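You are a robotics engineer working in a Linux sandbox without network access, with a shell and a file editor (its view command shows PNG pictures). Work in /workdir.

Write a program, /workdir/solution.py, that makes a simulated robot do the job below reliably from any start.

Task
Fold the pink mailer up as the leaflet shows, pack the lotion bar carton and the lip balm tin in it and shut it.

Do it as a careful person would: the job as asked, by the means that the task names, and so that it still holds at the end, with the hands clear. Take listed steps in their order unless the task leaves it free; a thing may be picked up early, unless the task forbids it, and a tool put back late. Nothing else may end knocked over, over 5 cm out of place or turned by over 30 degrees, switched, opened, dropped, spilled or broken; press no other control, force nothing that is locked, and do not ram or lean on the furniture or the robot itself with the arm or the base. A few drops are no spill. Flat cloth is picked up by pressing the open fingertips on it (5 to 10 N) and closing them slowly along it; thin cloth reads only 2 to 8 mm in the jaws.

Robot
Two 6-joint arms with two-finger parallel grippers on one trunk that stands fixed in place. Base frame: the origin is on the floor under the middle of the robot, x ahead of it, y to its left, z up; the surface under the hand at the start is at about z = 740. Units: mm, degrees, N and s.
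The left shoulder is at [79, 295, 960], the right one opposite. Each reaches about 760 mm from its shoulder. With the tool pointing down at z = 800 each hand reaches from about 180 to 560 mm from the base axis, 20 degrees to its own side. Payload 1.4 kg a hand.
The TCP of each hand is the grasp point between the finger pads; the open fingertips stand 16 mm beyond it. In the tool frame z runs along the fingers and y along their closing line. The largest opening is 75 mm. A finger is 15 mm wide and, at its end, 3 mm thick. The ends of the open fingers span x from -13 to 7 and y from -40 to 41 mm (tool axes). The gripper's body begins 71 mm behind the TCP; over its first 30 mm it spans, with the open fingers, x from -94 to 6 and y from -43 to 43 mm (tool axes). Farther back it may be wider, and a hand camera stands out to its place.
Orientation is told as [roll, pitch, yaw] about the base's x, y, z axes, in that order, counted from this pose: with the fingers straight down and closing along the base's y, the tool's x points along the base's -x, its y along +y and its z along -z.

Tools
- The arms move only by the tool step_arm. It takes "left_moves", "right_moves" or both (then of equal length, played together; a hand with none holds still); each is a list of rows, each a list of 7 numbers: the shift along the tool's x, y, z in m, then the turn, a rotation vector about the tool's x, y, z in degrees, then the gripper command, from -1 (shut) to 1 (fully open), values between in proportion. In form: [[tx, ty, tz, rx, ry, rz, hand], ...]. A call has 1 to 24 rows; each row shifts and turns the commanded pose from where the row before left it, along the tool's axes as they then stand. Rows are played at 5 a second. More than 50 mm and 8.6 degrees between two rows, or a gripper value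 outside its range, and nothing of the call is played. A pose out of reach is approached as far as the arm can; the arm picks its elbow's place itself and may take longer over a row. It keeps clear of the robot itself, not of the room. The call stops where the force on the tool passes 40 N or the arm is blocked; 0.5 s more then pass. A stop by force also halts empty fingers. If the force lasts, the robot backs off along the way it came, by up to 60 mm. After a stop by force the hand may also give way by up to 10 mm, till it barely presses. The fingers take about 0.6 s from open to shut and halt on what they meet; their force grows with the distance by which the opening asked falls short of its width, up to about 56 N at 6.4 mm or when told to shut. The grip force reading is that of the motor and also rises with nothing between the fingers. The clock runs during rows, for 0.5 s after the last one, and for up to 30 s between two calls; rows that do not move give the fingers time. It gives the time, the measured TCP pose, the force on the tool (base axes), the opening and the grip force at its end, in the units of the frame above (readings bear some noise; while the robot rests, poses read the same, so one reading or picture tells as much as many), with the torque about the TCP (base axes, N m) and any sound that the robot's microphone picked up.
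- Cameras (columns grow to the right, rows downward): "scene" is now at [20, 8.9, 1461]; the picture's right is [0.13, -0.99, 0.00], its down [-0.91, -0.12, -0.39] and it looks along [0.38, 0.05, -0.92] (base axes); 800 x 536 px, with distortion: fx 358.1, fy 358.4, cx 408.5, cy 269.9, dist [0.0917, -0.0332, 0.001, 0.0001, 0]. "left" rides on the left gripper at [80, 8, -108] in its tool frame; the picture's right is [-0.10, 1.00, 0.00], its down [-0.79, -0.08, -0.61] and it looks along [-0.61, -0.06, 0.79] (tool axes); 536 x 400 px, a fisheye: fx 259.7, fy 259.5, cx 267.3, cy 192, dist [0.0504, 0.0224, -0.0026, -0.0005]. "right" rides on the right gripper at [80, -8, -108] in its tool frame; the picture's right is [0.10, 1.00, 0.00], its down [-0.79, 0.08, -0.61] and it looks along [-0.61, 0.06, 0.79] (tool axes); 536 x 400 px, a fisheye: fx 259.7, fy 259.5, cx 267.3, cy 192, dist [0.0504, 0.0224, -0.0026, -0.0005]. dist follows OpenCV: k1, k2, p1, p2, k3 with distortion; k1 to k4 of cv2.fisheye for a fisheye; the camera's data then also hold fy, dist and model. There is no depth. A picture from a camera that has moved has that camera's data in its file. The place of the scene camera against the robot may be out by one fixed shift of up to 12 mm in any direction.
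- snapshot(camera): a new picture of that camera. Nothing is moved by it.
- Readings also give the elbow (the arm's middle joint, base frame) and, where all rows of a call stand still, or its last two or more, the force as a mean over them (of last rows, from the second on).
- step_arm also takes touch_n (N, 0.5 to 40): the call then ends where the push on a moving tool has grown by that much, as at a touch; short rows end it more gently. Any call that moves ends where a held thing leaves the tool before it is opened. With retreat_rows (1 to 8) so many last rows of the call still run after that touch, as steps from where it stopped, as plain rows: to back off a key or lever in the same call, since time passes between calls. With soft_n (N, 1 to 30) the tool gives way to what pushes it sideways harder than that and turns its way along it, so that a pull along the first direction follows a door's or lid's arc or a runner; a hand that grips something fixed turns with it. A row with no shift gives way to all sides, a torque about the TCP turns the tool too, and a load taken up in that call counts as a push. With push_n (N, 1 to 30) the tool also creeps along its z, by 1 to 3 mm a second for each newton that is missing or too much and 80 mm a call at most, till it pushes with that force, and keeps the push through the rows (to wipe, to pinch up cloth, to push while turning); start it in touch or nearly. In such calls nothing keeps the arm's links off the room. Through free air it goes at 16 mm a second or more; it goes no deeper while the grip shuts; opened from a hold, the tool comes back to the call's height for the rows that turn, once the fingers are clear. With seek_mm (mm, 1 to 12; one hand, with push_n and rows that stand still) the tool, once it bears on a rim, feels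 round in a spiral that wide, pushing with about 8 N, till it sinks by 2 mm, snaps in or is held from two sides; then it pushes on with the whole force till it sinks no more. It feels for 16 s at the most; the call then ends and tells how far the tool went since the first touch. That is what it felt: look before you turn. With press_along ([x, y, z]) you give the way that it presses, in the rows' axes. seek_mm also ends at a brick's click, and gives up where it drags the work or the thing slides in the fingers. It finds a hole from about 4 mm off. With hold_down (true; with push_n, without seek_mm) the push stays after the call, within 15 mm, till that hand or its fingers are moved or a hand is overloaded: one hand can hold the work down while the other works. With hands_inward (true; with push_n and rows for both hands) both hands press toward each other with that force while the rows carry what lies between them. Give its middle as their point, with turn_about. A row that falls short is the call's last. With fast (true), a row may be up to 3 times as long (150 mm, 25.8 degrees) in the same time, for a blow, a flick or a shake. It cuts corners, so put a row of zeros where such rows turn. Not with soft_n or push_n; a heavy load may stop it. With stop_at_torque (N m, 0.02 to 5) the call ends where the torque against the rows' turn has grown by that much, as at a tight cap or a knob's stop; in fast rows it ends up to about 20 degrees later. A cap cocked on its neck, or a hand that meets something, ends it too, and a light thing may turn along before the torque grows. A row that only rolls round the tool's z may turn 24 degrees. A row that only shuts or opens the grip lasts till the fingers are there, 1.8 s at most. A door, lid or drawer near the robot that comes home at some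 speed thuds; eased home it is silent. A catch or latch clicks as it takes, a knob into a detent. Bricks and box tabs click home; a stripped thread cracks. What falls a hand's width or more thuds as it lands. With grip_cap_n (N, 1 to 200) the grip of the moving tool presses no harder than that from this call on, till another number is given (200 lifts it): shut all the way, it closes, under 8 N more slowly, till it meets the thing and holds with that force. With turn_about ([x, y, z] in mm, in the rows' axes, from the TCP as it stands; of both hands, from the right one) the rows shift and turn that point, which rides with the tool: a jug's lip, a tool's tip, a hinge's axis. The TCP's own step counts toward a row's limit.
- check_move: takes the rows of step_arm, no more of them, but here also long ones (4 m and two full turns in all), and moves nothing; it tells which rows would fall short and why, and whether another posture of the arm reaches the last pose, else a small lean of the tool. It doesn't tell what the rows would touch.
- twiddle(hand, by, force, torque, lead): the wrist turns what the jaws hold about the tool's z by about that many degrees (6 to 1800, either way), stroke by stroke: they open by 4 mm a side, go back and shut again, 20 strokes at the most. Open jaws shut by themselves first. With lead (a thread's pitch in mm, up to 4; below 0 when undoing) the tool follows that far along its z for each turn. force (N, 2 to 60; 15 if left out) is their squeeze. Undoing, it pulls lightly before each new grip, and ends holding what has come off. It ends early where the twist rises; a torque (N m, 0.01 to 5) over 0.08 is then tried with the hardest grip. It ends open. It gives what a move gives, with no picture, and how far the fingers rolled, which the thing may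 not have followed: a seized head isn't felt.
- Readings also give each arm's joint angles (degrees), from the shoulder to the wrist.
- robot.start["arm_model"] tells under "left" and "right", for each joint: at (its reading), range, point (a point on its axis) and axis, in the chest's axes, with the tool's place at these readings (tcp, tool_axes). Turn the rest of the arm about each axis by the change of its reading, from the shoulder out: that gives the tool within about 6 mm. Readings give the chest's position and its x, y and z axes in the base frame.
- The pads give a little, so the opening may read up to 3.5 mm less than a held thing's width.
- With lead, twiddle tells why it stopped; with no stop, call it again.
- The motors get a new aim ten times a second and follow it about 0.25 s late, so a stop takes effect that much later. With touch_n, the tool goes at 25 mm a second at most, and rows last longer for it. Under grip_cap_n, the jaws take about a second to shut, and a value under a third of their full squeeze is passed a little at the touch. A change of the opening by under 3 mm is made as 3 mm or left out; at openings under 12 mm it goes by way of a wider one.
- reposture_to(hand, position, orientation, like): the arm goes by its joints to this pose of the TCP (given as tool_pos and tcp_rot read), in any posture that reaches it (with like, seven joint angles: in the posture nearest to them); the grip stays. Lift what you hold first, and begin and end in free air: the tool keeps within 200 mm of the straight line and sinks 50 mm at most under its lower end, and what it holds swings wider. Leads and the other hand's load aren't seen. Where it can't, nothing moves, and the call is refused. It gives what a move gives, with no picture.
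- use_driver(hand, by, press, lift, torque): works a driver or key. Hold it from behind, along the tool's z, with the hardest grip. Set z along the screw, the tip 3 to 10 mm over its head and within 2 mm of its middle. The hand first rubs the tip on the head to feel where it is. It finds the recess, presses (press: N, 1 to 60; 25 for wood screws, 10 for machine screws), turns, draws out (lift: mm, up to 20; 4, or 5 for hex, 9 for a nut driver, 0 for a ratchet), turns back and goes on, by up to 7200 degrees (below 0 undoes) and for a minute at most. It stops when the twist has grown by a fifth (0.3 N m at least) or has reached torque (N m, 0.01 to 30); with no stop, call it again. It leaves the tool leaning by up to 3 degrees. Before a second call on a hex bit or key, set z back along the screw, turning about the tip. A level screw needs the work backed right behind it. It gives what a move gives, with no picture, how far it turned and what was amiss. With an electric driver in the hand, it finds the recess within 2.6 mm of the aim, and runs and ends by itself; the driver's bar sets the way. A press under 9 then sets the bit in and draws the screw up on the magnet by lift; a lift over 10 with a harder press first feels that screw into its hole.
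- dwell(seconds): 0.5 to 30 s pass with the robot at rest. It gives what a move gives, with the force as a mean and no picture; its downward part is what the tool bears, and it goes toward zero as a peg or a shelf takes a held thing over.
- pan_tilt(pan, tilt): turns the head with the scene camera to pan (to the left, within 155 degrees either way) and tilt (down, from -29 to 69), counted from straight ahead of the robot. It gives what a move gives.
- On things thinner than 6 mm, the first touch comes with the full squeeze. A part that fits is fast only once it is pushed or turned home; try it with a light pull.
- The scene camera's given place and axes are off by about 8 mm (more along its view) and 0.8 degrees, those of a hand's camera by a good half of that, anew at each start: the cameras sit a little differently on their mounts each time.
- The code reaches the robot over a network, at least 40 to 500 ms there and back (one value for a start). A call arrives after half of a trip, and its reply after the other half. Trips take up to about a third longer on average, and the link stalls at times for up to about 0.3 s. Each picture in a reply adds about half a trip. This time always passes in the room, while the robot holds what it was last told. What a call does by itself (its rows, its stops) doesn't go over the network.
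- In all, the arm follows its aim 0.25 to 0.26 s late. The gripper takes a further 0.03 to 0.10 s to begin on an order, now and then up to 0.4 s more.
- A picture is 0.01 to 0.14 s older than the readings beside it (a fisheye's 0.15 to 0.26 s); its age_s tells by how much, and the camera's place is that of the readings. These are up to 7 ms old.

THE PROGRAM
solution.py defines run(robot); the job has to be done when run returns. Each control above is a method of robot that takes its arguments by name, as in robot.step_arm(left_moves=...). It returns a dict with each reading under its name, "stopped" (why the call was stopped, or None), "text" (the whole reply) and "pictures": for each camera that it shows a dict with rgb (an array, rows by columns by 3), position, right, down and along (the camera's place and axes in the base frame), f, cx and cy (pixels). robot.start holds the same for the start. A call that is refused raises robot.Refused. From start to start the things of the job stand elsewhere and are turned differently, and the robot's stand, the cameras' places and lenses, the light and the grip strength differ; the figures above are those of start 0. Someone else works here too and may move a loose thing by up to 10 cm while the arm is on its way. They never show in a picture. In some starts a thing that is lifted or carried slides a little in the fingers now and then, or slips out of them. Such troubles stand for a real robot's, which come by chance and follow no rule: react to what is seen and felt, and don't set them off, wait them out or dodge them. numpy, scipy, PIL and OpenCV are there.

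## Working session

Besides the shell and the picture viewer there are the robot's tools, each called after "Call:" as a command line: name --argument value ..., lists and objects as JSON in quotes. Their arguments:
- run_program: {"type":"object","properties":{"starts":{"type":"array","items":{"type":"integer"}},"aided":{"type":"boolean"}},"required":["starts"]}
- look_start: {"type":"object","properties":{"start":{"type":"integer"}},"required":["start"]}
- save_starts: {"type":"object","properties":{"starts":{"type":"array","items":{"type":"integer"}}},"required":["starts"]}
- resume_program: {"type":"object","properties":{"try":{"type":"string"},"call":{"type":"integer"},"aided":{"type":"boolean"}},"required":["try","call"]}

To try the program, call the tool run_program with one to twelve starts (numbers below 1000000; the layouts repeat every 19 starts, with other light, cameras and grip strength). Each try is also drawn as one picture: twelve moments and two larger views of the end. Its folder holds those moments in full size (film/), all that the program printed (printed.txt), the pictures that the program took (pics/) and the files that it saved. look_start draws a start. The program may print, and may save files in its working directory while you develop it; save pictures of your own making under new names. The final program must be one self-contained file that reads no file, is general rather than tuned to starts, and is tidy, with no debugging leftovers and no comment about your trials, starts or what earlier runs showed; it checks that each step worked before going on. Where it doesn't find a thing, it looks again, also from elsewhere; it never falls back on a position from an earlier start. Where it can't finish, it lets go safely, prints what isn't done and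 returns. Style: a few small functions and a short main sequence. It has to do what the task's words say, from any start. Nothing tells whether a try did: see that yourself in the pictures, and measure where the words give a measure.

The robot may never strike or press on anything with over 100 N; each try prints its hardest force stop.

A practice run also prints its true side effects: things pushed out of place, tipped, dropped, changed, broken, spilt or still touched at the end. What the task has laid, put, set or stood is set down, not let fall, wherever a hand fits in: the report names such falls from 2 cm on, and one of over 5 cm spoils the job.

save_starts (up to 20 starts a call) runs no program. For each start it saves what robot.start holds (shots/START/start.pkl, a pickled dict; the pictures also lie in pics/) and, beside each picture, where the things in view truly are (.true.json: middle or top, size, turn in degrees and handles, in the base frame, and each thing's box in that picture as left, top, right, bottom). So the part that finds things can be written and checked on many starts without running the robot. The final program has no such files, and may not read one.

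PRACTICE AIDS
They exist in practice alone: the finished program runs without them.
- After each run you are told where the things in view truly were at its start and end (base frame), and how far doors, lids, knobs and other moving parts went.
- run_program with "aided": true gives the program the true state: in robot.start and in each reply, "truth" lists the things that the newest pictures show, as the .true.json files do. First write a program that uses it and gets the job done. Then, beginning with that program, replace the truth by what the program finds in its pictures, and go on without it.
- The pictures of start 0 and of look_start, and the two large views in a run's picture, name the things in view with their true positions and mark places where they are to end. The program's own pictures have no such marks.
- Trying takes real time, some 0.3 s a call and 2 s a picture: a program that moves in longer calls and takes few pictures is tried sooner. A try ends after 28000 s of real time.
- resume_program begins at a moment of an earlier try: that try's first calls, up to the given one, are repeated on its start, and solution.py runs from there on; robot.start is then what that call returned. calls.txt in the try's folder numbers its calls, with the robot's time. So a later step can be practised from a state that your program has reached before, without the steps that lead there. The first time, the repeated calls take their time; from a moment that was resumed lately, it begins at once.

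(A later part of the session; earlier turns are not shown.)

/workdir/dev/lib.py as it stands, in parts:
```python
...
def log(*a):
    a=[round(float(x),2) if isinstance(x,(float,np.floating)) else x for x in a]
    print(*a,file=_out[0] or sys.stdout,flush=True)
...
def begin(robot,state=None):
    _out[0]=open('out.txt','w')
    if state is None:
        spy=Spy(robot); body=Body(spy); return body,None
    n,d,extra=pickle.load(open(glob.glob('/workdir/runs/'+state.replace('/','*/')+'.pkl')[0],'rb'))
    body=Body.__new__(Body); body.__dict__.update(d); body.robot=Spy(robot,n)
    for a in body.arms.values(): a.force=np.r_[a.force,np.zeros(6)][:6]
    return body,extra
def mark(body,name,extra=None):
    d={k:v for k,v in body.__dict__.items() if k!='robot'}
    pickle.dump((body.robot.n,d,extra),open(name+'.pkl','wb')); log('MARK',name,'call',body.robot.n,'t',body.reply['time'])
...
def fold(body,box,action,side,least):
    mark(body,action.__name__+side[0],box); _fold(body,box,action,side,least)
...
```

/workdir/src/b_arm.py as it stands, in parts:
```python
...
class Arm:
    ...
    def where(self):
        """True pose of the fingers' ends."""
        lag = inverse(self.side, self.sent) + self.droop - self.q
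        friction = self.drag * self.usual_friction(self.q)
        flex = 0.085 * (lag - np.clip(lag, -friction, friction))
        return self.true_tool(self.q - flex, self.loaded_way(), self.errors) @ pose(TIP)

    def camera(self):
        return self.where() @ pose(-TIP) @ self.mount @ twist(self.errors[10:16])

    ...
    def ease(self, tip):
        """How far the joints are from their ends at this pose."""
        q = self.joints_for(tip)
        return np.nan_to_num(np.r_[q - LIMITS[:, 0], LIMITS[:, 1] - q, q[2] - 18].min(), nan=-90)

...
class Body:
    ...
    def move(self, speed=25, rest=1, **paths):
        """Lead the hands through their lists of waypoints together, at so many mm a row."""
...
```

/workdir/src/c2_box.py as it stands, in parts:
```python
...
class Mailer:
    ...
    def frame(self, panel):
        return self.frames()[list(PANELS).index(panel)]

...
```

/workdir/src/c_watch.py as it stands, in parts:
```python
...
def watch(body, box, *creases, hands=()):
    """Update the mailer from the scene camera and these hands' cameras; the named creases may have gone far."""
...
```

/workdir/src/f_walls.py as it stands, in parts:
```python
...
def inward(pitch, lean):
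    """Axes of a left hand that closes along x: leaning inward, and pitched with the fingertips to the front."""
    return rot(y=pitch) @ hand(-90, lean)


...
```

Call:
run_program --starts '[68,69,70,71,72,74,75,82,83,84]' --aided true

```text
start 68: the program ran to its end; ended at 893 s after 480 calls; force stops 0; side effects: none; picture: runs/089_start68/film.png
truly, at the start (base frame, mm): pink mailer middle [315.0, -3.0, 741.0], turned -95.0 degrees; lotion bar carton middle [417.0, 217.0, 749.0], turned -107.0 degrees; pink mailer inside top [319.0, -3.0, 743.0], turned -95.0 degrees; lip balm tin middle [409.0, -377.0, 748.0], turned -104.0 degrees; pink mailer right inner wall middle [300.0, -188.0, 741.0], turned to -0.0 degrees (shut 90.0, open 0.0); pink mailer right wall top middle [302.0, -155.0, 741.0], turned to -0.0 degrees (shut 90.0, open 0.0); pink mailer right outer wall middle [305.0, -122.0, 741.0], turned to -0.0 degrees (shut 90.0, open 0.0); pink mailer right back ear middle [386.0, -117.0, 741.0], turned to 0.0 degrees (shut 90.0, open 0.0); pink mailer right front ear middle [226.0, -104.0, 741.0], turned to -0.0 degrees (shut 90.0, open 0.0); pink mailer right lid wing middle [469.0, -115.0, 741.0], turned to 0.0 degrees (shut 90.0, open 0.0); pink mailer back wall middle [396.0, -10.0, 741.0], turned to -0.0 degrees (shut 90.0, open 0.0); pink mailer front wall middle [233.0, 4.0, 741.0], turned to 0.0 degrees (shut 90.0, open 0.0); pink mailer left inner wall middle [329.0, 182.0, 741.0], turned to -0.0 degrees (shut 90.0, open 0.0); pink mailer lid middle [476.0, -16.0, 741.0], turned to -0.0 degrees (shut 90.0, open 0.0); pink mailer left wall top middle [327.0, 149.0, 741.0], turned to -0.0 degrees (shut 90.0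, open 0.0); pink mailer tuck flap middle [553.0, -22.0, 741.0], turned to -0.0 degrees (shut 90.0, open 0.0)
truly, at the end (base frame, mm): pink mailer left wall top middle [405.0, 83.0, 802.0], turned to 93.5 degrees (shut 90.0, open 0.0); pink mailer right wall top middle [395.0, -87.0, 803.0], turned to 90.0 degrees (shut 90.0, open 0.0); pink mailer left outer wall middle [405.0, 86.0, 772.0], turned to 89.6 degrees (shut 90.0, open 0.0); pink mailer right outer wall middle [394.0, -90.0, 772.0], turned to 89.5 degrees (shut 90.0, open 0.0); pink mailer left inner wall middle [405.0, 79.0, 772.0], turned to 85.9 degrees (shut 90.0, open 0.0); pink mailer left lid wing middle [406.0, 71.0, 778.0], turned to 99.3 degrees (shut 90.0, open 0.0); pink mailer right inner wall middle [395.0, -83.0, 773.0], turned to 89.3 degrees (shut 90.0, open 0.0); pink mailer lid middle [400.0, -2.0, 800.0], turned to 91.4 degrees (shut 90.0, open 0.0); pink mailer front wall middle [348.0, 1.0, 772.0], turned to 89.2 degrees (shut 90.0, open 0.0); pink mailer back wall middle [451.0, -5.0, 772.0], turned to 91.2 degrees (shut 90.0, open 0.0); mailer leaflet middle [722.0, -18.0, 873.0], turned -94.0 degrees
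truly, parts that move: pink mailer right inner wall turns from 90 (shut) to 0 (open) degrees: -0 at the start, -0 to 107.6 on the way, 89.3 at the end; pink mailer right wall top turns from 90 (shut) to 0 (open) degrees: -0 at the start, -0.5 to 98.7 on the way, 90 at the end; pink mailer right outer wall turns from 90 (shut) to 0 (open) degrees: -0 at the start, -0 to 90.4 on the way, 89.5 at the end; pink mailer right back ear turns from 90 (shut) to 0 (open) degrees: 0 at the start, -36.1 to 166.2 on the way, 89.5 at the end; pink mailer right front ear turns from 90 (shut) to 0 (open) degrees: -0 at the start, -23.8 to 172 on the way, 89.4 at the end; pink mailer right lid wing turns from 90 (shut) to 0 (open) degrees: 0 at the start, 0 to 172 on the way, 103.3 at the end; pink mailer back wall turns from 90 (shut) to 0 (open) degrees: -0 at the start, -0 to 150.7 on the way, 91.2 at the end; pink mailer front wall turns from 90 (shut) to 0 (open) degrees: 0 at the start, 0 to 147.2 on the way, 89.2 at the end

start 69: the program ran to its end; ended at 1014 s after 506 calls; force stops 0; side effects: none; picture: runs/089_start69/film.png
truly, at the start (base frame, mm): pink mailer middle [332.0, -109.0, 741.0], turned -82.0 degrees; lotion bar carton middle [442.0, 267.0, 749.0], turned -100.0 degrees; pink mailer inside top [336.0, -108.0, 743.0], turned -82.0 degrees; lip balm tin middle [446.0, -362.0, 748.0], turned -123.0 degrees; pink mailer right outer wall middle [348.0, -227.0, 741.0], turned to -0.0 degrees (shut 90.0, open 0.0); pink mailer right wall top middle [353.0, -260.0, 741.0], turned to -0.0 degrees (shut 90.0, open 0.0); pink mailer right front ear middle [267.0, -227.0, 741.0], turned to -0.0 degrees (shut 90.0, open 0.0); pink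 mailer right back ear middle [427.0, -204.0, 741.0], turned to 0.0 degrees (shut 90.0, open 0.0); pink mailer right inner wall middle [358.0, -293.0, 741.0], turned to -0.0 degrees (shut 90.0, open 0.0); pink mailer front wall middle [251.0, -120.0, 741.0], turned to 0.0 degrees (shut 90.0, open 0.0); pink mailer back wall middle [413.0, -97.0, 741.0], turned to -0.0 degrees (shut 90.0, open 0.0); pink mailer right lid wing middle [507.0, -184.0, 741.0], turned to 0.0 degrees (shut 90.0, open 0.0); pink mailer left inner wall middle [305.0, 75.0, 741.0], turned to -0.0 degrees (shut 90.0, open 0.0); pink mailer left wall top middle [310.0, 43.0, 741.0], turned to -0.0 degrees (shut 90.0, open 0.0); pink mailer left outer wall middle [315.0, 9.0, 741.0], turned to -0.0 degrees (shut 90.0, open 0.0); pink mailer left front ear middle [237.0, -14.0, 741.0], turned to -0.0 degrees (shut 90.0, open 0.0)
truly, at the end (base frame, mm): pink mailer left wall top middle [408.0, 91.0, 802.0], turned to 91.2 degrees (shut 90.0, open 0.0); pink mailer right wall top middle [393.0, -78.0, 803.0], turned to 90.0 degrees (shut 90.0, open 0.0); pink mailer left outer wall middle [408.0, 95.0, 772.0], turned to 89.6 degrees (shut 90.0, open 0.0); pink mailer right outer wall middle [393.0, -82.0, 772.0], turned to 89.5 degrees (shut 90.0, open 0.0); pink mailer left inner wall middle [408.0, 87.0, 773.0], turned to 88.1 degrees (shut 90.0, open 0.0); pink mailer right inner wall middle [393.0, -75.0, 773.0], turned to 89.3 degrees (shut 90.0, open 0.0); pink mailer lid middle [401.0, 6.0, 800.0], turned to 91.5 degrees (shut 90.0, open 0.0); pink mailer front wall middle [349.0, 11.0, 772.0], turned to 89.2 degrees (shut 90.0, open 0.0); pink mailer back wall middle [451.0, 2.0, 772.0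], turned to 91.2 degrees (shut 90.0, open 0.0); mailer leaflet middle [722.0, -66.0, 873.0], turned -83.0 degrees
truly, parts that move: pink mailer right outer wall turns from 90 (shut) to 0 (open) degrees: -0 at the start, -0 to 90.4 on the way, 89.5 at the end; pink mailer right wall top turns from 90 (shut) to 0 (open) degrees: -0 at the start, -0 to 98.7 on the way, 90 at the end; pink mailer right front ear turns from 90 (shut) to 0 (open) degrees: -0 at the start, -20.3 to 172 on the way, 89.4 at the end; pink mailer right back ear turns from 90 (shut) to 0 (open) degrees: 0 at the start, -51.9 to 170.6 on the way, 89.5 at the end; pink mailer right inner wall turns from 90 (shut) to 0 (open) degrees: -0 at the start, -0 to 106.9 on the way, 89.3 at the end; pink mailer front wall turns from 90 (shut) to 0 (open) degrees: 0 at the start, 0 to 145.9 on the way, 89.2 at the end; pink mailer back wall turns from 90 (shut) to 0 (open) degrees: -0 at the start, -0 to 154.5 on the way, 91.2 at the end; pink mailer right lid wing turns from 90 (shut) to 0 (open) degrees: 0 at the start, 0 to 172 on the way, 103.3 at the end

start 70: the program ran to its end; ended at 884 s after 511 calls; force stops 0; side effects: none; picture: runs/089_start70/film.png
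truly, at the start (base frame, mm): pink mailer middle [354.0, 34.0, 741.0], turned -98.0 degrees; lotion bar carton middle [469.0, 363.0, 749.0], turned -80.0 degrees; pink mailer inside top [358.0, 34.0, 743.0], turned -98.0 degrees; lip balm tin middle [492.0, -287.0, 748.0], turned -94.0 degrees; pink mailer right outer wall middle [337.0, -83.0, 741.0], turned to -0.0 degrees (shut 90.0, open 0.0); pink mailer left wall top middle [376.0, 186.0, 741.0], turned to -0.0 degrees (shut 90.0, open 0.0); pink mailer right wall top middle [332.0, -117.0, 741.0], turned to -0.0 degrees (shut 90.0, open 0.0); pink mailer left outer wall middle [371.0, 152.0, 741.0], turned to -0.0 degrees (shut 90.0, open 0.0); pink mailer left inner wall middle [381.0, 218.0, 741.0], turned to -0.0 degrees (shut 90.0, open 0.0); pink mailer right front ear middle [259.0, -61.0, 741.0], turned to -0.0 degrees (shut 90.0, open 0.0); pink mailer right inner wall middle [328.0, -150.0, 741.0], turned to -0.0 degrees (shut 90.0, open 0.0); pink mailer right back ear middle [419.0, -84.0, 741.0], turned to 0.0 degrees (shut 90.0, open 0.0); pink mailer left front ear middle [290.0, 152.0, 741.0], turned to -0.0 degrees (shut 90.0, open 0.0); pink mailer left back ear middle [449.0, 129.0, 741.0], turned to 0.0 degrees (shut 90.0, open 0.0); pink mailer front wall middle [273.0, 46.0, 741.0], turned to 0.0 degrees (shut 90.0, open 0.0); pink mailer back wall middle [435.0, 23.0, 741.0], turned to -0.0 degrees (shut 90.0, open 0.0)
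truly, at the end (base frame, mm): pink mailer middle [386.0, 13.0, 741.0], turned -95.0 degrees; lotion bar carton middle [394.0, 43.0, 752.0], turned -4.0 degrees; lip balm tin middle [386.0, -17.0, 751.0], turned -98.0 degrees; pink mailer left lid wing middle [437.0, 82.0, 857.0], turned to 98.7 degrees (shut 90.0, open 0.0); pink mailer right lid wing middle [425.0, -63.0, 857.0], turned to 103.3 degrees (shut 90.0, open 0.0); pink mailer left wall top middle [393.0, 98.0, 802.0], turned to 93.9 degrees (shut 90.0, open 0.0); pink mailer right wall top middle [379.0, -72.0, 802.0], turned to 91.5 degrees (shut 90.0, open 0.0); pink mailer left outer wall middle [394.0, 101.0, 772.0], turned to 89.6 degrees (shut 90.0, open 0.0); pink mailer left inner wall middle [393.0, 94.0, 772.0], turned to 85.4 degrees (shut 90.0, open 0.0); pink mailer tuck flap middle [444.0, 8.0, 914.0], turned to 70.3 degrees (shut 90.0, open 0.0); pink mailer right outer wall middle [379.0, -76.0, 772.0], turned to 89.5 degrees (shut 90.0, open 0.0); pink mailer right inner wall middle [380.0, -68.0, 773.0], turned to 87.9 degrees (shut 90.0, open 0.0); pink mailer right front ear middle [350.0, -70.0, 771.0], turned to 89.4 degrees (shut 90.0, open 0.0); pink mailer lid middle [451.0, 7.0, 850.0], turned to -16.9 degrees (shut 90.0, open 0.0); pink mailer front wall middle [335.0, 17.0, 772.0], turned to 89.5 degrees (shut 90.0, open 0.0); pink mailer back wall middle [437.0, 8.0, 772.0], turned to 90.3 degrees (shut 90.0, open 0.0)
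truly, parts that move: pink mailer right outer wall turns from 90 (shut) to 0 (open) degrees: -0 at the start, -0.2 to 90.4 on the way, 89.5 at the end; pink mailer left wall top turns from 90 (shut) to 0 (open) degrees: -0 at the start, -0 to 99.1 on the way, 93.9 at the end; pink mailer right wall top turns from 90 (shut) to 0 (open) degrees: -0 at the start, -0.5 to 98.9 on the way, 91.5 at the end; pink mailer left outer wall turns from 90 (shut) to 0 (open) degrees: -0 at the start, -0 to 90.4 on the way, 89.6 at the end; pink mailer left inner wall turns from 90 (shut) to 0 (open) degrees: -0 at the start, -0 to 105.6 on the way, 85.4 at the end; pink mailer right front ear turns from 90 (shut) to 0 (open) degrees: -0 at the start, -22 to 169 on the way, 89.4 at the end; pink mailer right inner wall turns from 90 (shut) to 0 (open) degrees: -0 at the start, -0 to 108.2 on the way, 87.9 at the end; pink mailer right back ear turns from 90 (shut) to 0 (open) degrees: 0 at the start, -55.3 to 171.7 on the way, 89.5 at the end
Trouble: the box could not be held by its side
Trouble: the box could not be held by its side
Trouble: the box could not be held by its side
Trouble: the box could not be held by its side

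start 71: the program ran to its end; ended at 852 s after 506 calls; force stops 0; side effects: none; picture: runs/089_start71/film.png
truly, at the start (base frame, mm): pink mailer middle [419.0, -83.0, 741.0], turned -67.0 degrees; lotion bar carton middle [443.0, 299.0, 749.0], turned -100.0 degrees; pink mailer inside top [423.0, -81.0, 743.0], turned -67.0 degrees; lip balm tin middle [470.0, -336.0, 748.0], turned -76.0 degrees; pink mailer right front ear middle [387.0, -213.0, 741.0], turned to -0.0 degrees (shut 90.0, open 0.0); pink mailer front wall middle [344.0, -114.0, 741.0], turned to 0.0 degrees (shut 90.0, open 0.0); pink mailer right outer wall middle [465.0, -192.0, 741.0], turned to -0.0 degrees (shut 90.0, open 0.0); pink mailer right wall top middle [478.0, -224.0, 741.0], turned to -0.0 degrees (shut 90.0, open 0.0); pink mailer right inner wall middle [491.0, -254.0, 741.0], turned to -0.0 degrees (shut 90.0, open 0.0); pink mailer left front ear middle [303.0, -15.0, 741.0], turned to -0.0 degrees (shut 90.0, open 0.0); pink mailer left inner wall middle [347.0, 89.0, 741.0], turned to -0.0 degrees (shut 90.0, open 0.0); pink mailer left wall top middle [360.0, 58.0, 741.0], turned to -0.0 degrees (shut 90.0, open 0.0); pink mailer right back ear middle [535.0, -150.0, 741.0], turned to 0.0 degrees (shut 90.0, open 0.0); pink mailer back wall middle [495.0, -51.0, 741.0], turned to -0.0 degrees (shut 90.0, open 0.0); pink mailer left outer wall middle [373.0, 27.0, 741.0], turned to -0.0 degrees (shut 90.0, open 0.0); pink mailer left back ear middle [451.0, 48.0, 741.0], turned to 0.0 degrees (shut 90.0, open 0.0)
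truly, at the end (base frame, mm): pink mailer middle [416.0, -2.0, 741.0], turned -94.0 degrees; pink mailer left wall top middle [421.0, 83.0, 802.0], turned to 90.8 degrees (shut 90.0, open 0.0); pink mailer right wall top middle [410.0, -87.0, 802.0], turned to 90.7 degrees (shut 90.0, open 0.0); pink mailer left lid wing middle [420.0, 72.0, 788.0], turned to 98.9 degrees (shut 90.0, open 0.0); pink mailer left outer wall middle [421.0, 86.0, 772.0], turned to 89.5 degrees (shut 90.0, open 0.0); pink mailer right lid wing middle [411.0, -74.0, 788.0], turned to 103.3 degrees (shut 90.0, open 0.0); pink mailer right outer wall middle [410.0, -90.0, 772.0], turned to 89.5 degrees (shut 90.0, open 0.0); pink mailer lid middle [418.0, -2.0, 810.0], turned to 81.9 degrees (shut 90.0, open 0.0); pink mailer tuck flap middle [368.0, 1.0, 790.0], turned to 96.3 degrees (shut 90.0, open 0.0); pink mailer front wall middle [364.0, 1.0, 772.0], turned to 89.5 degrees (shut 90.0, open 0.0); pink mailer back wall middle [467.0, -5.0, 772.0], turned to 89.7 degrees (shut 90.0, open 0.0); mailer leaflet middle [782.0, 45.0, 873.0], turned -90.0 degrees
truly, parts that move: pink mailer right front ear turns from 90 (shut) to 0 (open) degrees: -0 at the start, -18.9 to 167.5 on the way, 89.4 at the end; pink mailer front wall turns from 90 (shut) to 0 (open) degrees: 0 at the start, 0 to 145.4 on the way, 89.5 at the end; pink mailer right outer wall turns from 90 (shut) to 0 (open) degrees: -0 at the start, -0 to 90.4 on the way, 89.5 at the end; pink mailer right wall top turns from 90 (shut) to 0 (open) degrees: -0 at the start, -0 to 99.5 on the way, 90.7 at the end; pink mailer right inner wall turns from 90 (shut) to 0 (open) degrees: -0 at the start, -0 to 109 on the way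, 88.6 at the end; pink mailer left front ear turns from 90 (shut) to 0 (open) degrees: -0 at the start, -18.9 to 168.5 on the way, 90 at the end; pink mailer left inner wall turns from 90 (shut) to 0 (open) degrees: -0 at the start, -0 to 109.1 on the way, 88.5 at the end; pink mailer left wall top turns from 90 (shut) to 0 (open) degrees: -0 at the start, -0.4 to 97.7 on the way, 90.8 at the end

start 72: the program ran to its end; ended at 1224 s after 572 calls; force stops 1, the hardest at 40 N; side effects: none; picture: runs/089_start72/film.png
truly, at the start (base frame, mm): pink mailer middle [343.0, 109.0, 741.0], turned -117.0 degrees; lotion bar carton middle [438.0, 383.0, 749.0], turned -123.0 degrees; pink mailer inside top [346.0, 107.0, 743.0], turned -117.0 degrees; lip balm tin middle [441.0, -247.0, 748.0], turned -92.0 degrees; pink mailer right wall top middle [274.0, -28.0, 741.0], turned to -0.0 degrees (shut 90.0, open 0.0); pink mailer right inner wall middle [259.0, -57.0, 741.0], turned to -0.0 degrees (shut 90.0, open 0.0); pink mailer right back ear middle [367.0, -24.0, 741.0], turned to 0.0 degrees (shut 90.0, open 0.0); pink mailer right outer wall middle [289.0, 2.0, 741.0], turned to -0.0 degrees (shut 90.0, open 0.0); pink mailer right lid wing middle [443.0, -53.0, 741.0], turned to 0.0 degrees (shut 90.0, open 0.0); pink mailer right front ear middle [223.0, 49.0, 741.0], turned to -0.0 degrees (shut 90.0, open 0.0); pink mailer back wall middle [416.0, 72.0, 741.0], turned to -0.0 degrees (shut 90.0, open 0.0); pink mailer left front ear middle [319.0, 241.0, 741.0], turned to -0.0 degrees (shut 90.0, open 0.0); pink mailer left outer wall middle [396.0, 215.0, 741.0], turned to -0.0 degrees (shut 90.0, open 0.0); pink mailer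 lid middle [488.0, 35.0, 741.0], turned to -0.0 degrees (shut 90.0, open 0.0); pink mailer left wall top middle [412.0, 245.0, 741.0], turned to -0.0 degrees (shut 90.0, open 0.0); pink mailer front wall middle [270.0, 145.0, 741.0], turned to 0.0 degrees (shut 90.0, open 0.0)
truly, at the end (base frame, mm): pink mailer left wall top middle [412.0, 70.0, 802.0], turned to 90.9 degrees (shut 90.0, open 0.0); pink mailer right wall top middle [397.0, -100.0, 802.0], turned to 91.6 degrees (shut 90.0, open 0.0); pink mailer right outer wall middle [397.0, -103.0, 772.0], turned to 89.6 degrees (shut 90.0, open 0.0); pink mailer left outer wall middle [413.0, 73.0, 772.0], turned to 89.6 degrees (shut 90.0, open 0.0); pink mailer right inner wall middle [398.0, -96.0, 773.0], turned to 87.7 degrees (shut 90.0, open 0.0); pink mailer left inner wall middle [412.0, 66.0, 773.0], turned to 88.5 degrees (shut 90.0, open 0.0); pink mailer lid middle [405.0, -15.0, 800.0], turned to 91.4 degrees (shut 90.0, open 0.0); pink mailer front wall middle [353.0, -10.0, 772.0], turned to 89.3 degrees (shut 90.0, open 0.0); mailer leaflet middle [711.0, 148.0, 873.0], turned -90.0 degrees
truly, parts that move: pink mailer right wall top turns from 90 (shut) to 0 (open) degrees: -0 at the start, -0.5 to 98.9 on the way, 91.6 at the end; pink mailer right inner wall turns from 90 (shut) to 0 (open) degrees: -0 at the start, -0 to 109.3 on the way, 87.7 at the end; pink mailer right back ear turns from 90 (shut) to 0 (open) degrees: 0 at the start, -59.6 to 168.5 on the way, 89.5 at the end; pink mailer right outer wall turns from 90 (shut) to 0 (open) degrees: -0 at the start, -0 to 90.4 on the way, 89.6 at the end; pink mailer right lid wing turns from 90 (shut) to 0 (open) degrees: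 0 at the start, 0 to 172 on the way, 103.3 at the end; pink mailer right front ear turns from 90 (shut) to 0 (open) degrees: -0 at the start, -19.2 to 172 on the way, 89.4 at the end; pink mailer back wall turns from 90 (shut) to 0 (open) degrees: -0 at the start, -0 to 157.8 on the way, 91.1 at the end; pink mailer left front ear turns from 90 (shut) to 0 (open) degrees: -0 at the start, -19.2 to 172 on the way, 89.4 at the end

start 74: the program ran to its end; ended at 830 s after 483 calls; force stops 0; side effects: none; picture: runs/089_start74/film.png
truly, at the start (base frame, mm): pink mailer middle [380.0, -68.0, 741.0], turned -82.0 degrees; lotion bar carton middle [500.0, 229.0, 749.0], turned -60.0 degrees; pink mailer inside top [384.0, -68.0, 743.0], turned -82.0 degrees; lip balm tin middle [487.0, -373.0, 748.0], turned -109.0 degrees; pink mailer left inner wall middle [355.0, 116.0, 741.0], turned to -0.0 degrees (shut 90.0, open 0.0); pink mailer right inner wall middle [405.0, -252.0, 741.0], turned to -0.0 degrees (shut 90.0, open 0.0); pink mailer left wall top middle [359.0, 83.0, 741.0], turned to -0.0 degrees (shut 90.0, open 0.0); pink mailer right wall top middle [400.0, -220.0, 741.0], turned to -0.0 degrees (shut 90.0, open 0.0); pink mailer right front ear middle [314.0, -186.0, 741.0], turned to -0.0 degrees (shut 90.0, open 0.0); pink mailer left outer wall middle [364.0, 50.0, 741.0], turned to -0.0 degrees (shut 90.0, open 0.0); pink mailer right outer wall middle [396.0, -186.0, 741.0], turned to -0.0 degrees (shut 90.0, open 0.0); pink mailer left front ear middle [285.0, 27.0, 741.0], turned to -0.0 degrees (shut 90.0, open 0.0)
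truly, at the end (base frame, mm): pink mailer left wall top middle [410.0, 82.0, 802.0], turned to 91.1 degrees (shut 90.0, open 0.0); pink mailer right wall top middle [399.0, -88.0, 802.0], turned to 90.9 degrees (shut 90.0, open 0.0); pink mailer left outer wall middle [411.0, 86.0, 772.0], turned to 89.6 degrees (shut 90.0, open 0.0); pink mailer right outer wall middle [399.0, -91.0, 772.0], turned to 89.5 degrees (shut 90.0, open 0.0); pink mailer left inner wall middle [410.0, 78.0, 773.0], turned to 88.3 degrees (shut 90.0, open 0.0); pink mailer right inner wall middle [400.0, -84.0, 773.0], turned to 88.4 degrees (shut 90.0, open 0.0); pink mailer right lid wing middle [401.0, -75.0, 779.0], turned to 103.3 degrees (shut 90.0, open 0.0); pink mailer lid middle [405.0, -3.0, 800.0], turned to 91.4 degrees (shut 90.0, open 0.0); pink mailer front wall middle [353.0, 1.0, 772.0], turned to 89.2 degrees (shut 90.0, open 0.0); pink mailer back wall middle [456.0, -6.0, 772.0], turned to 91.2 degrees (shut 90.0, open 0.0); mailer leaflet middle [762.0, -69.0, 873.0], turned -88.0 degrees
truly, parts that move: pink mailer left inner wall turns from 90 (shut) to 0 (open) degrees: -0 at the start, -0 to 108.2 on the way, 88.3 at the end; pink mailer right inner wall turns from 90 (shut) to 0 (open) degrees: -0 at the start, -0 to 105.9 on the way, 88.4 at the end; pink mailer left wall top turns from 90 (shut) to 0 (open) degrees: -0 at the start, -0.5 to 98.1 on the way, 91.1 at the end; pink mailer right wall top turns from 90 (shut) to 0 (open) degrees: -0 at the start, -0 to 98.7 on the way, 90.9 at the end; pink mailer right front ear turns from 90 (shut) to 0 (open) degrees: -0 at the start, -19.3 to 166.3 on the way, 89.4 at the end; pink mailer left outer wall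 turns from 90 (shut) to 0 (open) degrees: -0 at the start, -0 to 90.4 on the way, 89.6 at the end; pink mailer right outer wall turns from 90 (shut) to 0 (open) degrees: -0 at the start, -0 to 90.4 on the way, 89.5 at the end; pink mailer left front ear turns from 90 (shut) to 0 (open) degrees: -0 at the start, -19.3 to 169.5 on the way, 89.4 at the end

start 75: the program ran to its end; ended at 879 s after 472 calls; force stops 0; side effects: none; picture: runs/089_start75/film.png
truly, at the start (base frame, mm): pink mailer middle [342.0, 69.0, 741.0], turned -100.0 degrees; lotion bar carton middle [443.0, 364.0, 749.0], turned -81.0 degrees; pink mailer inside top [346.0, 68.0, 743.0], turned -100.0 degrees; lip balm tin middle [447.0, -297.0, 748.0], turned -79.0 degrees; pink mailer right wall top middle [316.0, -82.0, 741.0], turned to -0.0 degrees (shut 90.0, open 0.0); pink mailer right inner wall middle [311.0, -114.0, 741.0], turned to -0.0 degrees (shut 90.0, open 0.0); pink mailer right outer wall middle [322.0, -49.0, 741.0], turned to -0.0 degrees (shut 90.0, open 0.0); pink mailer right back ear middle [403.0, -51.0, 741.0], turned to 0.0 degrees (shut 90.0, open 0.0); pink mailer right front ear middle [244.0, -24.0, 741.0], turned to -0.0 degrees (shut 90.0, open 0.0); pink mailer right lid wing middle [485.0, -56.0, 741.0], turned to 0.0 degrees (shut 90.0, open 0.0); pink mailer back wall middle [423.0, 55.0, 741.0], turned to -0.0 degrees (shut 90.0, open 0.0); pink mailer front wall middle [261.0, 82.0, 741.0], turned to 0.0 degrees (shut 90.0, open 0.0); pink mailer lid middle [502.0, 42.0, 741.0], turned to -0.0 degrees (shut 90.0, open 0.0); pink mailer left outer wall middle [362.0, 186.0, 741.0], turned to -0.0 degrees (shut 90.0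, open 0.0); pink mailer left back ear middle [439.0, 161.0, 741.0], turned to 0.0 degrees (shut 90.0, open 0.0); pink mailer left front ear middle [280.0, 188.0, 741.0], turned to -0.0 degrees (shut 90.0, open 0.0)
truly, at the end (base frame, mm): pink mailer left wall top middle [410.0, 68.0, 803.0], turned to 90.4 degrees (shut 90.0, open 0.0); pink mailer right wall top middle [396.0, -102.0, 803.0], turned to 90.2 degrees (shut 90.0, open 0.0); pink mailer left outer wall middle [410.0, 71.0, 772.0], turned to 89.5 degrees (shut 90.0, open 0.0); pink mailer right outer wall middle [396.0, -105.0, 772.0], turned to 89.5 degrees (shut 90.0, open 0.0); pink mailer left inner wall middle [410.0, 64.0, 773.0], turned to 88.9 degrees (shut 90.0, open 0.0); pink mailer right inner wall middle [397.0, -98.0, 773.0], turned to 89.2 degrees (shut 90.0, open 0.0); pink mailer lid middle [404.0, -17.0, 800.0], turned to 91.5 degrees (shut 90.0, open 0.0); pink mailer front wall middle [352.0, -13.0, 772.0], turned to 89.3 degrees (shut 90.0, open 0.0); mailer leaflet middle [729.0, 52.0, 873.0], turned -85.0 degrees
truly, parts that move: pink mailer right wall top turns from 90 (shut) to 0 (open) degrees: -0 at the start, -0.5 to 98.8 on the way, 90.2 at the end; pink mailer right inner wall turns from 90 (shut) to 0 (open) degrees: -0 at the start, -0 to 108.4 on the way, 89.2 at the end; pink mailer right outer wall turns from 90 (shut) to 0 (open) degrees: -0 at the start, -0 to 90.4 on the way, 89.5 at the end; pink mailer right back ear turns from 90 (shut) to 0 (open) degrees: 0 at the start, -49.1 to 168.5 on the way, 89.5 at the end; pink mailer right front ear turns from 90 (shut) to 0 (open) degrees: -0 at the start, -21.6 to 172 on the way, 89.4 at the end; pink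 mailer right lid wing turns from 90 (shut) to 0 (open) degrees: 0 at the start, 0 to 172 on the way, 103.3 at the end; pink mailer back wall turns from 90 (shut) to 0 (open) degrees: -0 at the start, -0 to 154 on the way, 91.1 at the end; pink mailer front wall turns from 90 (shut) to 0 (open) degrees: 0 at the start, 0 to 146.4 on the way, 89.3 at the end

start 82: the program ran to its end; ended at 903 s after 482 calls; force stops 0; side effects: none; picture: runs/089_start82/film.png
truly, at the start (base frame, mm): pink mailer middle [391.0, -99.0, 741.0], turned -109.0 degrees; lotion bar carton middle [503.0, 255.0, 749.0], turned -74.0 degrees; pink mailer inside top [395.0, -100.0, 743.0], turned -109.0 degrees; lip balm tin middle [514.0, -352.0, 748.0], turned -105.0 degrees; pink mailer left front ear middle [349.0, 29.0, 741.0], turned to -0.0 degrees (shut 90.0, open 0.0); pink mailer left wall top middle [440.0, 46.0, 741.0], turned to -0.0 degrees (shut 90.0, open 0.0); pink mailer left outer wall middle [429.0, 14.0, 741.0], turned to -0.0 degrees (shut 90.0, open 0.0); pink mailer left inner wall middle [450.0, 77.0, 741.0], turned to -0.0 degrees (shut 90.0, open 0.0); pink mailer front wall middle [314.0, -73.0, 741.0], turned to 0.0 degrees (shut 90.0, open 0.0); pink mailer left back ear middle [502.0, -22.0, 741.0], turned to 0.0 degrees (shut 90.0, open 0.0); pink mailer back wall middle [469.0, -125.0, 741.0], turned to -0.0 degrees (shut 90.0, open 0.0); pink mailer right front ear middle [281.0, -175.0, 741.0], turned to -0.0 degrees (shut 90.0, open 0.0); pink mailer left lid wing middle [577.0, -56.0, 741.0], turned to 0.0 degrees (shut 90.0, open 0.0); pink mailer right outer wall middle [353.0, -212.0, 741.0], turned to -0.0 degrees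 (shut 90.0, open 0.0); pink mailer right inner wall middle [332.0, -275.0, 741.0], turned to -0.0 degrees (shut 90.0, open 0.0); pink mailer lid middle [545.0, -150.0, 741.0], turned to -0.0 degrees (shut 90.0, open 0.0)
truly, at the end (base frame, mm): pink mailer left wall top middle [406.0, 94.0, 802.0], turned to 94.9 degrees (shut 90.0, open 0.0); pink mailer right wall top middle [394.0, -76.0, 802.0], turned to 90.7 degrees (shut 90.0, open 0.0); pink mailer left outer wall middle [406.0, 98.0, 772.0], turned to 89.6 degrees (shut 90.0, open 0.0); pink mailer right outer wall middle [394.0, -79.0, 772.0], turned to 89.5 degrees (shut 90.0, open 0.0); pink mailer left inner wall middle [406.0, 91.0, 772.0], turned to 84.4 degrees (shut 90.0, open 0.0); pink mailer left lid wing middle [407.0, 83.0, 778.0], turned to 98.6 degrees (shut 90.0, open 0.0); pink mailer right inner wall middle [394.0, -72.0, 773.0], turned to 88.6 degrees (shut 90.0, open 0.0); pink mailer lid middle [400.0, 9.0, 800.0], turned to 91.4 degrees (shut 90.0, open 0.0); pink mailer front wall middle [348.0, 13.0, 772.0], turned to 89.2 degrees (shut 90.0, open 0.0); pink mailer back wall middle [451.0, 6.0, 772.0], turned to 91.2 degrees (shut 90.0, open 0.0)
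truly, parts that move: pink mailer left front ear turns from 90 (shut) to 0 (open) degrees: -0 at the start, -22.3 to 172 on the way, 89.4 at the end; pink mailer left wall top turns from 90 (shut) to 0 (open) degrees: -0 at the start, -0 to 98.1 on the way, 94.9 at the end; pink mailer left outer wall turns from 90 (shut) to 0 (open) degrees: -0 at the start, -0 to 90.4 on the way, 89.6 at the end; pink mailer left inner wall turns from 90 (shut) to 0 (open) degrees: -0 at the start, -0 to 109.3 on the way, 84.4 at the end; pink mailer front wall turns from 90 (shut) to 0 (open) degrees: 0 at the start, 0 to 146.7 on the way, 89.2 at the end; pink mailer left back ear turns from 90 (shut) to 0 (open) degrees: 0 at the start, -44.8 to 172 on the way, 89.5 at the end; pink mailer back wall turns from 90 (shut) to 0 (open) degrees: -0 at the start, -0 to 153.3 on the way, 91.2 at the end; pink mailer right front ear turns from 90 (shut) to 0 (open) degrees: -0 at the start, -22.3 to 171.4 on the way, 89.5 at the end

start 83: the program ran to its end; ended at 969 s after 482 calls; force stops 0; side effects: none; picture: runs/089_start83/film.png
truly, at the start (base frame, mm): pink mailer middle [451.0, -112.0, 741.0], turned -119.0 degrees; lotion bar carton middle [564.0, 212.0, 749.0], turned -99.0 degrees; pink mailer inside top [454.0, -114.0, 743.0], turned -119.0 degrees; lip balm tin middle [575.0, -368.0, 748.0], turned -84.0 degrees; pink mailer right inner wall middle [360.0, -274.0, 741.0], turned to -0.0 degrees (shut 90.0, open 0.0); pink mailer right wall top middle [376.0, -245.0, 741.0], turned to -0.0 degrees (shut 90.0, open 0.0); pink mailer right outer wall middle [393.0, -216.0, 741.0], turned to -0.0 degrees (shut 90.0, open 0.0); pink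 mailer right front ear middle [328.0, -167.0, 741.0], turned to -0.0 degrees (shut 90.0, open 0.0); pink mailer right back ear middle [469.0, -245.0, 741.0], turned to 0.0 degrees (shut 90.0, open 0.0)
truly, at the end (base frame, mm): pink mailer left wall top middle [414.0, 74.0, 802.0], turned to 91.1 degrees (shut 90.0, open 0.0); pink mailer right wall top middle [403.0, -96.0, 802.0], turned to 91.1 degrees (shut 90.0, open 0.0); pink mailer left outer wall middle [414.0, 78.0, 772.0], turned to 89.6 degrees (shut 90.0, open 0.0); pink mailer right outer wall middle [403.0, -99.0, 772.0], turned to 89.5 degrees (shut 90.0, open 0.0); pink mailer left inner wall middle [414.0, 70.0, 773.0], turned to 88.2 degrees (shut 90.0, open 0.0); pink mailer right inner wall middle [403.0, -92.0, 773.0], turned to 88.2 degrees (shut 90.0, open 0.0); pink mailer lid middle [409.0, -11.0, 800.0], turned to 91.4 degrees (shut 90.0, open 0.0); pink mailer front wall middle [357.0, -7.0, 772.0], turned to 89.2 degrees (shut 90.0, open 0.0); pink mailer back wall middle [459.0, -14.0, 772.0], turned to 91.2 degrees (shut 90.0, open 0.0)
truly, parts that move: pink mailer right inner wall turns from 90 (shut) to 0 (open) degrees: -0 at the start, -0 to 104.8 on the way, 88.2 at the end; pink mailer right wall top turns from 90 (shut) to 0 (open) degrees: -0 at the start, -0.5 to 98.3 on the way, 91.1 at the end; pink mailer right outer wall turns from 90 (shut) to 0 (open) degrees: -0 at the start, -0 to 90.4 on the way, 89.5 at the end; pink mailer right front ear turns from 90 (shut) to 0 (open) degrees: -0 at the start, -17.3 to 167.8 on the way, 89.4 at the end; pink mailer right back ear turns from 90 (shut) to 0 (open) degrees: 0 at the start, -47.7 to 170.9 on the way, 89.5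 at the end; pink mailer right lid wing turns from 90 (shut) to 0 (open) degrees: 0 at the start, 0 to 172 on the way, 103.3 at the end; pink mailer back wall turns from 90 (shut) to 0 (open) degrees: -0 at the start, -0 to 154.1 on the way, 91.2 at the end; pink mailer front wall turns from 90 (shut) to 0 (open) degrees: 0 at the start, 0 to 144.8 on the way, 89.2 at the end

start 84: the program ran to its end; ended at 1024 s after 473 calls; force stops 1, the hardest at 40 N; side effects: none; picture: runs/089_start84/film.png
truly, at the start (base frame, mm): pink mailer middle [464.0, -68.0, 741.0], turned -63.0 degrees; lotion bar carton middle [591.0, 256.0, 749.0], turned -73.0 degrees; pink mailer inside top [467.0, -66.0, 743.0], turned -63.0 degrees; lip balm tin middle [595.0, -347.0, 748.0], turned -105.0 degrees; pink mailer front wall middle [391.0, -104.0, 741.0], turned to 0.0 degrees (shut 90.0, open 0.0); pink mailer right front ear middle [440.0, -200.0, 741.0], turned to -0.0 degrees (shut 90.0, open 0.0); pink mailer left front ear middle [344.0, -8.0, 741.0], turned to -0.0 degrees (shut 90.0, open 0.0); pink mailer right outer wall middle [517.0, -174.0, 741.0], turned to -0.0 degrees (shut 90.0, open 0.0); pink mailer right wall top middle [532.0, -205.0, 741.0], turned to -0.0 degrees (shut 90.0, open 0.0); pink mailer right inner wall middle [547.0, -234.0, 741.0], turned to -0.0 degrees (shut 90.0, open 0.0); pink mailer left outer wall middle [411.0, 39.0, 741.0], turned to -0.0 degrees (shut 90.0, open 0.0); pink mailer back wall middle [537.0, -31.0, 741.0], turned to -0.0 degrees (shut 90.0, open 0.0); pink mailer right back ear middle [584.0, -128.0, 741.0], turned to 0.0 degrees (shut 90.0, open 0.0); pink mailer left wall top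 middle [396.0, 69.0, 741.0], turned to -0.0 degrees (shut 90.0, open 0.0); pink mailer left back ear middle [488.0, 64.0, 741.0], turned to 0.0 degrees (shut 90.0, open 0.0); pink mailer left inner wall middle [381.0, 98.0, 741.0], turned to -0.0 degrees (shut 90.0, open 0.0)
truly, at the end (base frame, mm): pink mailer right wall top middle [385.0, -111.0, 802.0], turned to 92.4 degrees (shut 90.0, open 0.0); pink mailer left wall top middle [399.0, 59.0, 802.0], turned to 92.2 degrees (shut 90.0, open 0.0); pink mailer right outer wall middle [385.0, -115.0, 772.0], turned to 89.6 degrees (shut 90.0, open 0.0); pink mailer left outer wall middle [400.0, 62.0, 772.0], turned to 89.6 degrees (shut 90.0, open 0.0); pink mailer right inner wall middle [385.0, -107.0, 773.0], turned to 86.9 degrees (shut 90.0, open 0.0); pink mailer right lid wing middle [387.0, -98.0, 779.0], turned to 103.3 degrees (shut 90.0, open 0.0); pink mailer left inner wall middle [399.0, 55.0, 773.0], turned to 87.2 degrees (shut 90.0, open 0.0); pink mailer lid middle [393.0, -26.0, 800.0], turned to 91.5 degrees (shut 90.0, open 0.0); pink mailer front wall middle [341.0, -22.0, 772.0], turned to 89.3 degrees (shut 90.0, open 0.0); pink mailer back wall middle [443.0, -31.0, 772.0], turned to 91.1 degrees (shut 90.0, open 0.0)
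truly, parts that move: pink mailer front wall turns from 90 (shut) to 0 (open) degrees: 0 at the start, 0 to 145.7 on the way, 89.3 at the end; pink mailer right front ear turns from 90 (shut) to 0 (open) degrees: -0 at the start, -19.8 to 172 on the way, 89.4 at the end; pink mailer left front ear turns from 90 (shut) to 0 (open) degrees: -0 at the start, -19.8 to 172 on the way, 89.5 at the end; pink mailer right outer wall turns from 90 (shut) to 0 (open) degrees: -0 at the start, -0 to 90.5 on the way, 89.6 at the end; pink mailer right wall top turns from 90 (shut) to 0 (open) degrees: -0 at the start, -0 to 98.7 on the way, 92.4 at the end; pink mailer right inner wall turns from 90 (shut) to 0 (open) degrees: -0 at the start, -0 to 108.7 on the way, 86.9 at the end; pink mailer left outer wall turns from 90 (shut) to 0 (open) degrees: -0 at the start, -0 to 90.5 on the way, 89.6 at the end; pink mailer back wall turns from 90 (shut) to 0 (open) degrees: -0 at the start, -0 to 155.8 on the way, 91.1 at the end
```

```bash
cd /workdir; for d in runs/089_*; do echo "$d $(grep -E 'PRINT|DONE|Failed|Error' $d/out.txt | cut -c1-130 | tr '\n' '|') $(grep -E '^side held' $d/out.txt | sed -E 's/side held l \[ *[-0-9.]+ +([^]]*)\] err \[ *[-0-9.]+ +([-0-9.]+).*/(\1 e\2)/; s/ +/ /g' | tr '\n' ' ')"; done
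```

```text
runs/089_start68 DONE| (80.9 68.6 e-3.3) (80.1 68.3 e-5.9) (85.4 66.6 e-2.4) 
runs/089_start69 DONE| (84.3 70.7 e0.2) 
runs/089_start70 PRINT Trouble: the box could not be held by its side|PRINT Trouble: the box could not be held by its side|PRINT Trouble: the box could not be held by its side|PRINT Trouble: the box could not be held by its side|File "/workdir/dev/lib.py", line 150, in fold | mark(body,action.__name__+side[0],box); _fold(body,box,action,side,least) | File "|lib.Failed: not folded: lid| (80. 69.9 e-3.2) (83.1 71. e-2.2) (114.9 23.5 e27.5) (83.1 70.9 e-1.1) (81.6 70.8 e-3.2) (113.9 25.8 e26.3) (79.2 69.7 e-4.1) (77.8 69.4 e-6.5) (78.5 69.9 e-5.6) (80.6 70.6 e-5.2) (116.4 26.2 e25.1) (77.9 69.7 e-5.4) (82.9 71. e-2.9) (113.3 24.1 e25.6) 
runs/089_start71 DONE| (84.1 69.1 e-0.1) 
runs/089_start72 DONE| (84.5 70. e0.2) 
runs/089_start74 DONE| (84.3 69.4 e0.2) 
runs/089_start75 DONE| (84.6 69.2 e0.5) 
runs/089_start82 DONE| (84.3 69.2 e0.3) 
runs/089_start83 DONE| (87.8 68.7 e3.6) 
runs/089_start84 DONE| (85.9 67.6 e1.9) 
```

```bash
cd /workdir; sed -n '/^tucked/,$p' runs/089_start71/out.txt | sed -E "s/ (F|B|L[otiw]|R[otiw]|[LR][fb]e)=[-0-9.]+//g; s/ l \[[^]]*\] err \[[^]]*\] w [0-9.]+//g; s/  */ /g; s/\[ /[/g" | cut -c1-130; for d in runs/089_* runs/084_*; do echo -n "$(grep -E '^down r.* l ' $d/out.txt | sed -E 's/down r (\[[^]]*\]).*lid=([0-9.]+).*/\1 \2/; s/ +/ /g') $(grep after-close-lid $d/out.txt | tail -1 | grep -oE ' lid[-0-9+]+') |"; done
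cat > solution.py <<'E'
import sys; sys.path.insert(0,'/workdir/dev')
from lib import *
import lib
@quiet
def run(robot):
    body,box=begin(robot,'089_start70/fold_flapsr'); 
    fold(body, box, fold_flaps, "right", {"tuck": 50, "left wing": 90, "right wing": 90}); mark(body,'close_lidr',box)
    side='left'; arm=body[side]
    P=lambda T: (inv(box.frame("base")) @ T)[1:3, 3]
    for lean,y in ((56,82),(56,84),(56,86),(64,82),(64,84),(64,86),(70,84),(70,86),(70,88)):
        def at(y, z, press=0, k=0):
            return box.way(side, "base", (-12, y, z), inward(0, lean), 60, (0, -k, -press))
        if arm.ease(at(105,80).tip)<3: log('HS no',lean); continue
        body.move(**{side: [at(105, 82),at(y,77)]}, speed=10,rest=2); o=[P(arm.where())]
        for w in (at(y,72),at(y,68),at(y,68,4),at(y,68,8),at(y,68,11),at(y,68,14)):
            body.move(**{side:w},speed=3,rest=2); o.append(P(arm.where()))
            if o[-1][1]<62: break
        watch(body,box,hands=SIDE)
        log('HS',lean,y,*o,'seen',P(arm.where()),'ease %d cam %d'%(arm.ease(arm.goal),arm.camera()[2,3]-740))
        body.move(**{side: [at(y, 68),at(y,78)] if o[-1][1]>62 else [at(110,50),at(110,80)]}, rest=0)
E
```

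```text
tucked r [-23.3 22. 89. ] err [0.3 2. 3.6] w 34.7 lid=63.6 tuck=115.4 416 -2 741 -94.0 0
opened r [-29.4 22.1 84.7] err [-1.6 2.1 1.1] w 47.3 lid=61.5 tuck=106 416 -2 741 -94.0 0
 lead [0. 0. 0.] r [-64. 23.1 91.3] err [4.9 1. 6.4] w 56.6 lid=61.5 tuck=106 416 -2 741 -94.0 0
 lead [-0.4 -0.1 -1.1] r [-64.7 22.6 89.3] err [4.1 0.5 4.4] w 56.8 lid=63.7 tuck=105.7 416 -2 741 -94.0 0
 lead [-0.8 -0.2 -1.9] r [-74.1 16.9 79.9] err [-5.3 -5.2 -5. ] w 56.6 lid=74.6 tuck=101.6 416 -2 741 -94.0 0
 lead [-0.3 0.4 -1. ] r [-76. 17. 77.] err [-0.4 -5.7 0.6] w 59.7 lid=80.5 tuck=97.9 416 -2 741 -94.0 0
 lead [-0.3 1.1 -1.1] r [-76.1 17.4 77.1] err [-0.5 -5.2 0.7] w 59.7 lid=80.5 tuck=97.9 416 -2 741 -94.0 0
 lead [-0.3 1.8 -1.2] r [-76.3 17.6 77.1] err [-0.7 -5. 0.7] w 59.7 lid=80.5 tuck=97.9 416 -2 741 -94.0 0
down r [-43.9 15.3 76.6] err [2.7 -4.7 8.4] w 59.3 lid=82.2 tuck=96.1 416 -2 741 -94.0 0
WATCH 505 after-close-lid 0.2 0.0 -0.1 lid81+1 tuck96-8 Lw98+7 Rw103+5 q0.97 2s
DONE
[-53.7 14.5 65.5] 91.5  lid91-4 |[-46. 19.3 65.2] 91.5  lid91-3 |  lid-16+3 |[-43.9 15.3 76.6] 82.2  lid81+1 |[-47.4 16.6 65.1] 91.5  lid91-3 |[-46. 15.9 64.9] 91.5  lid91-3 |[-46.8 15.7 64.9] 91.5  lid91-4 |[-44.9 13.7 65.3] 91.5  lid91-4 |[-45.9 16.5 65.1] 91.5  lid91-3 |[-46.1 16.6 64.5] 91.5  lid91-4 |[-48.2 18.8 66.1] 91.4  lid91-3 |[-45.7 14.9 65.7] 91.4  lid91-3 |[-49.6 19.6 65.2] 91.5  lid91-3 |[-46.1 18. 65.3] 91.4  lid91-3 |[-47. 15.6 65.1] 91.5  lid91-4 |[-49.7 18.1 65.1] 91.5  lid91-3 |[-44.9 16.9 66.4] 91.4  lid91-3 |[-47.1 14.5 65.1] 91.4  lid91-3 |[-52.5 15. 65.6] 91.5  lid91-3 |[-44.6 21.9 64.4] 91.4  lid91-3 |[-47.7 17.3 65.2] 91.5  lid91-3 |[-45.4 17.3 64.7] 91.4  lid91-4 |
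```

```bash
cd /workdir; grep MARK runs/089_start70/out.txt | tail -6;  grep MARK runs/089_start71/out.txt | tail -1; grep MARK runs/089_start68/out.txt | tail -1
```

```text
MARK close_sidel call 214 t 358.3
MARK close_sider call 256 t 449.7
MARK packl call 290 t 521.3
MARK packr call 326 t 585.6
MARK fold_flapsr call 354 t 635.4
MARK close_lidr call 408 t 724.2
MARK close_lidr call 458 t 771.6
MARK close_lidr call 424 t 791.6
```

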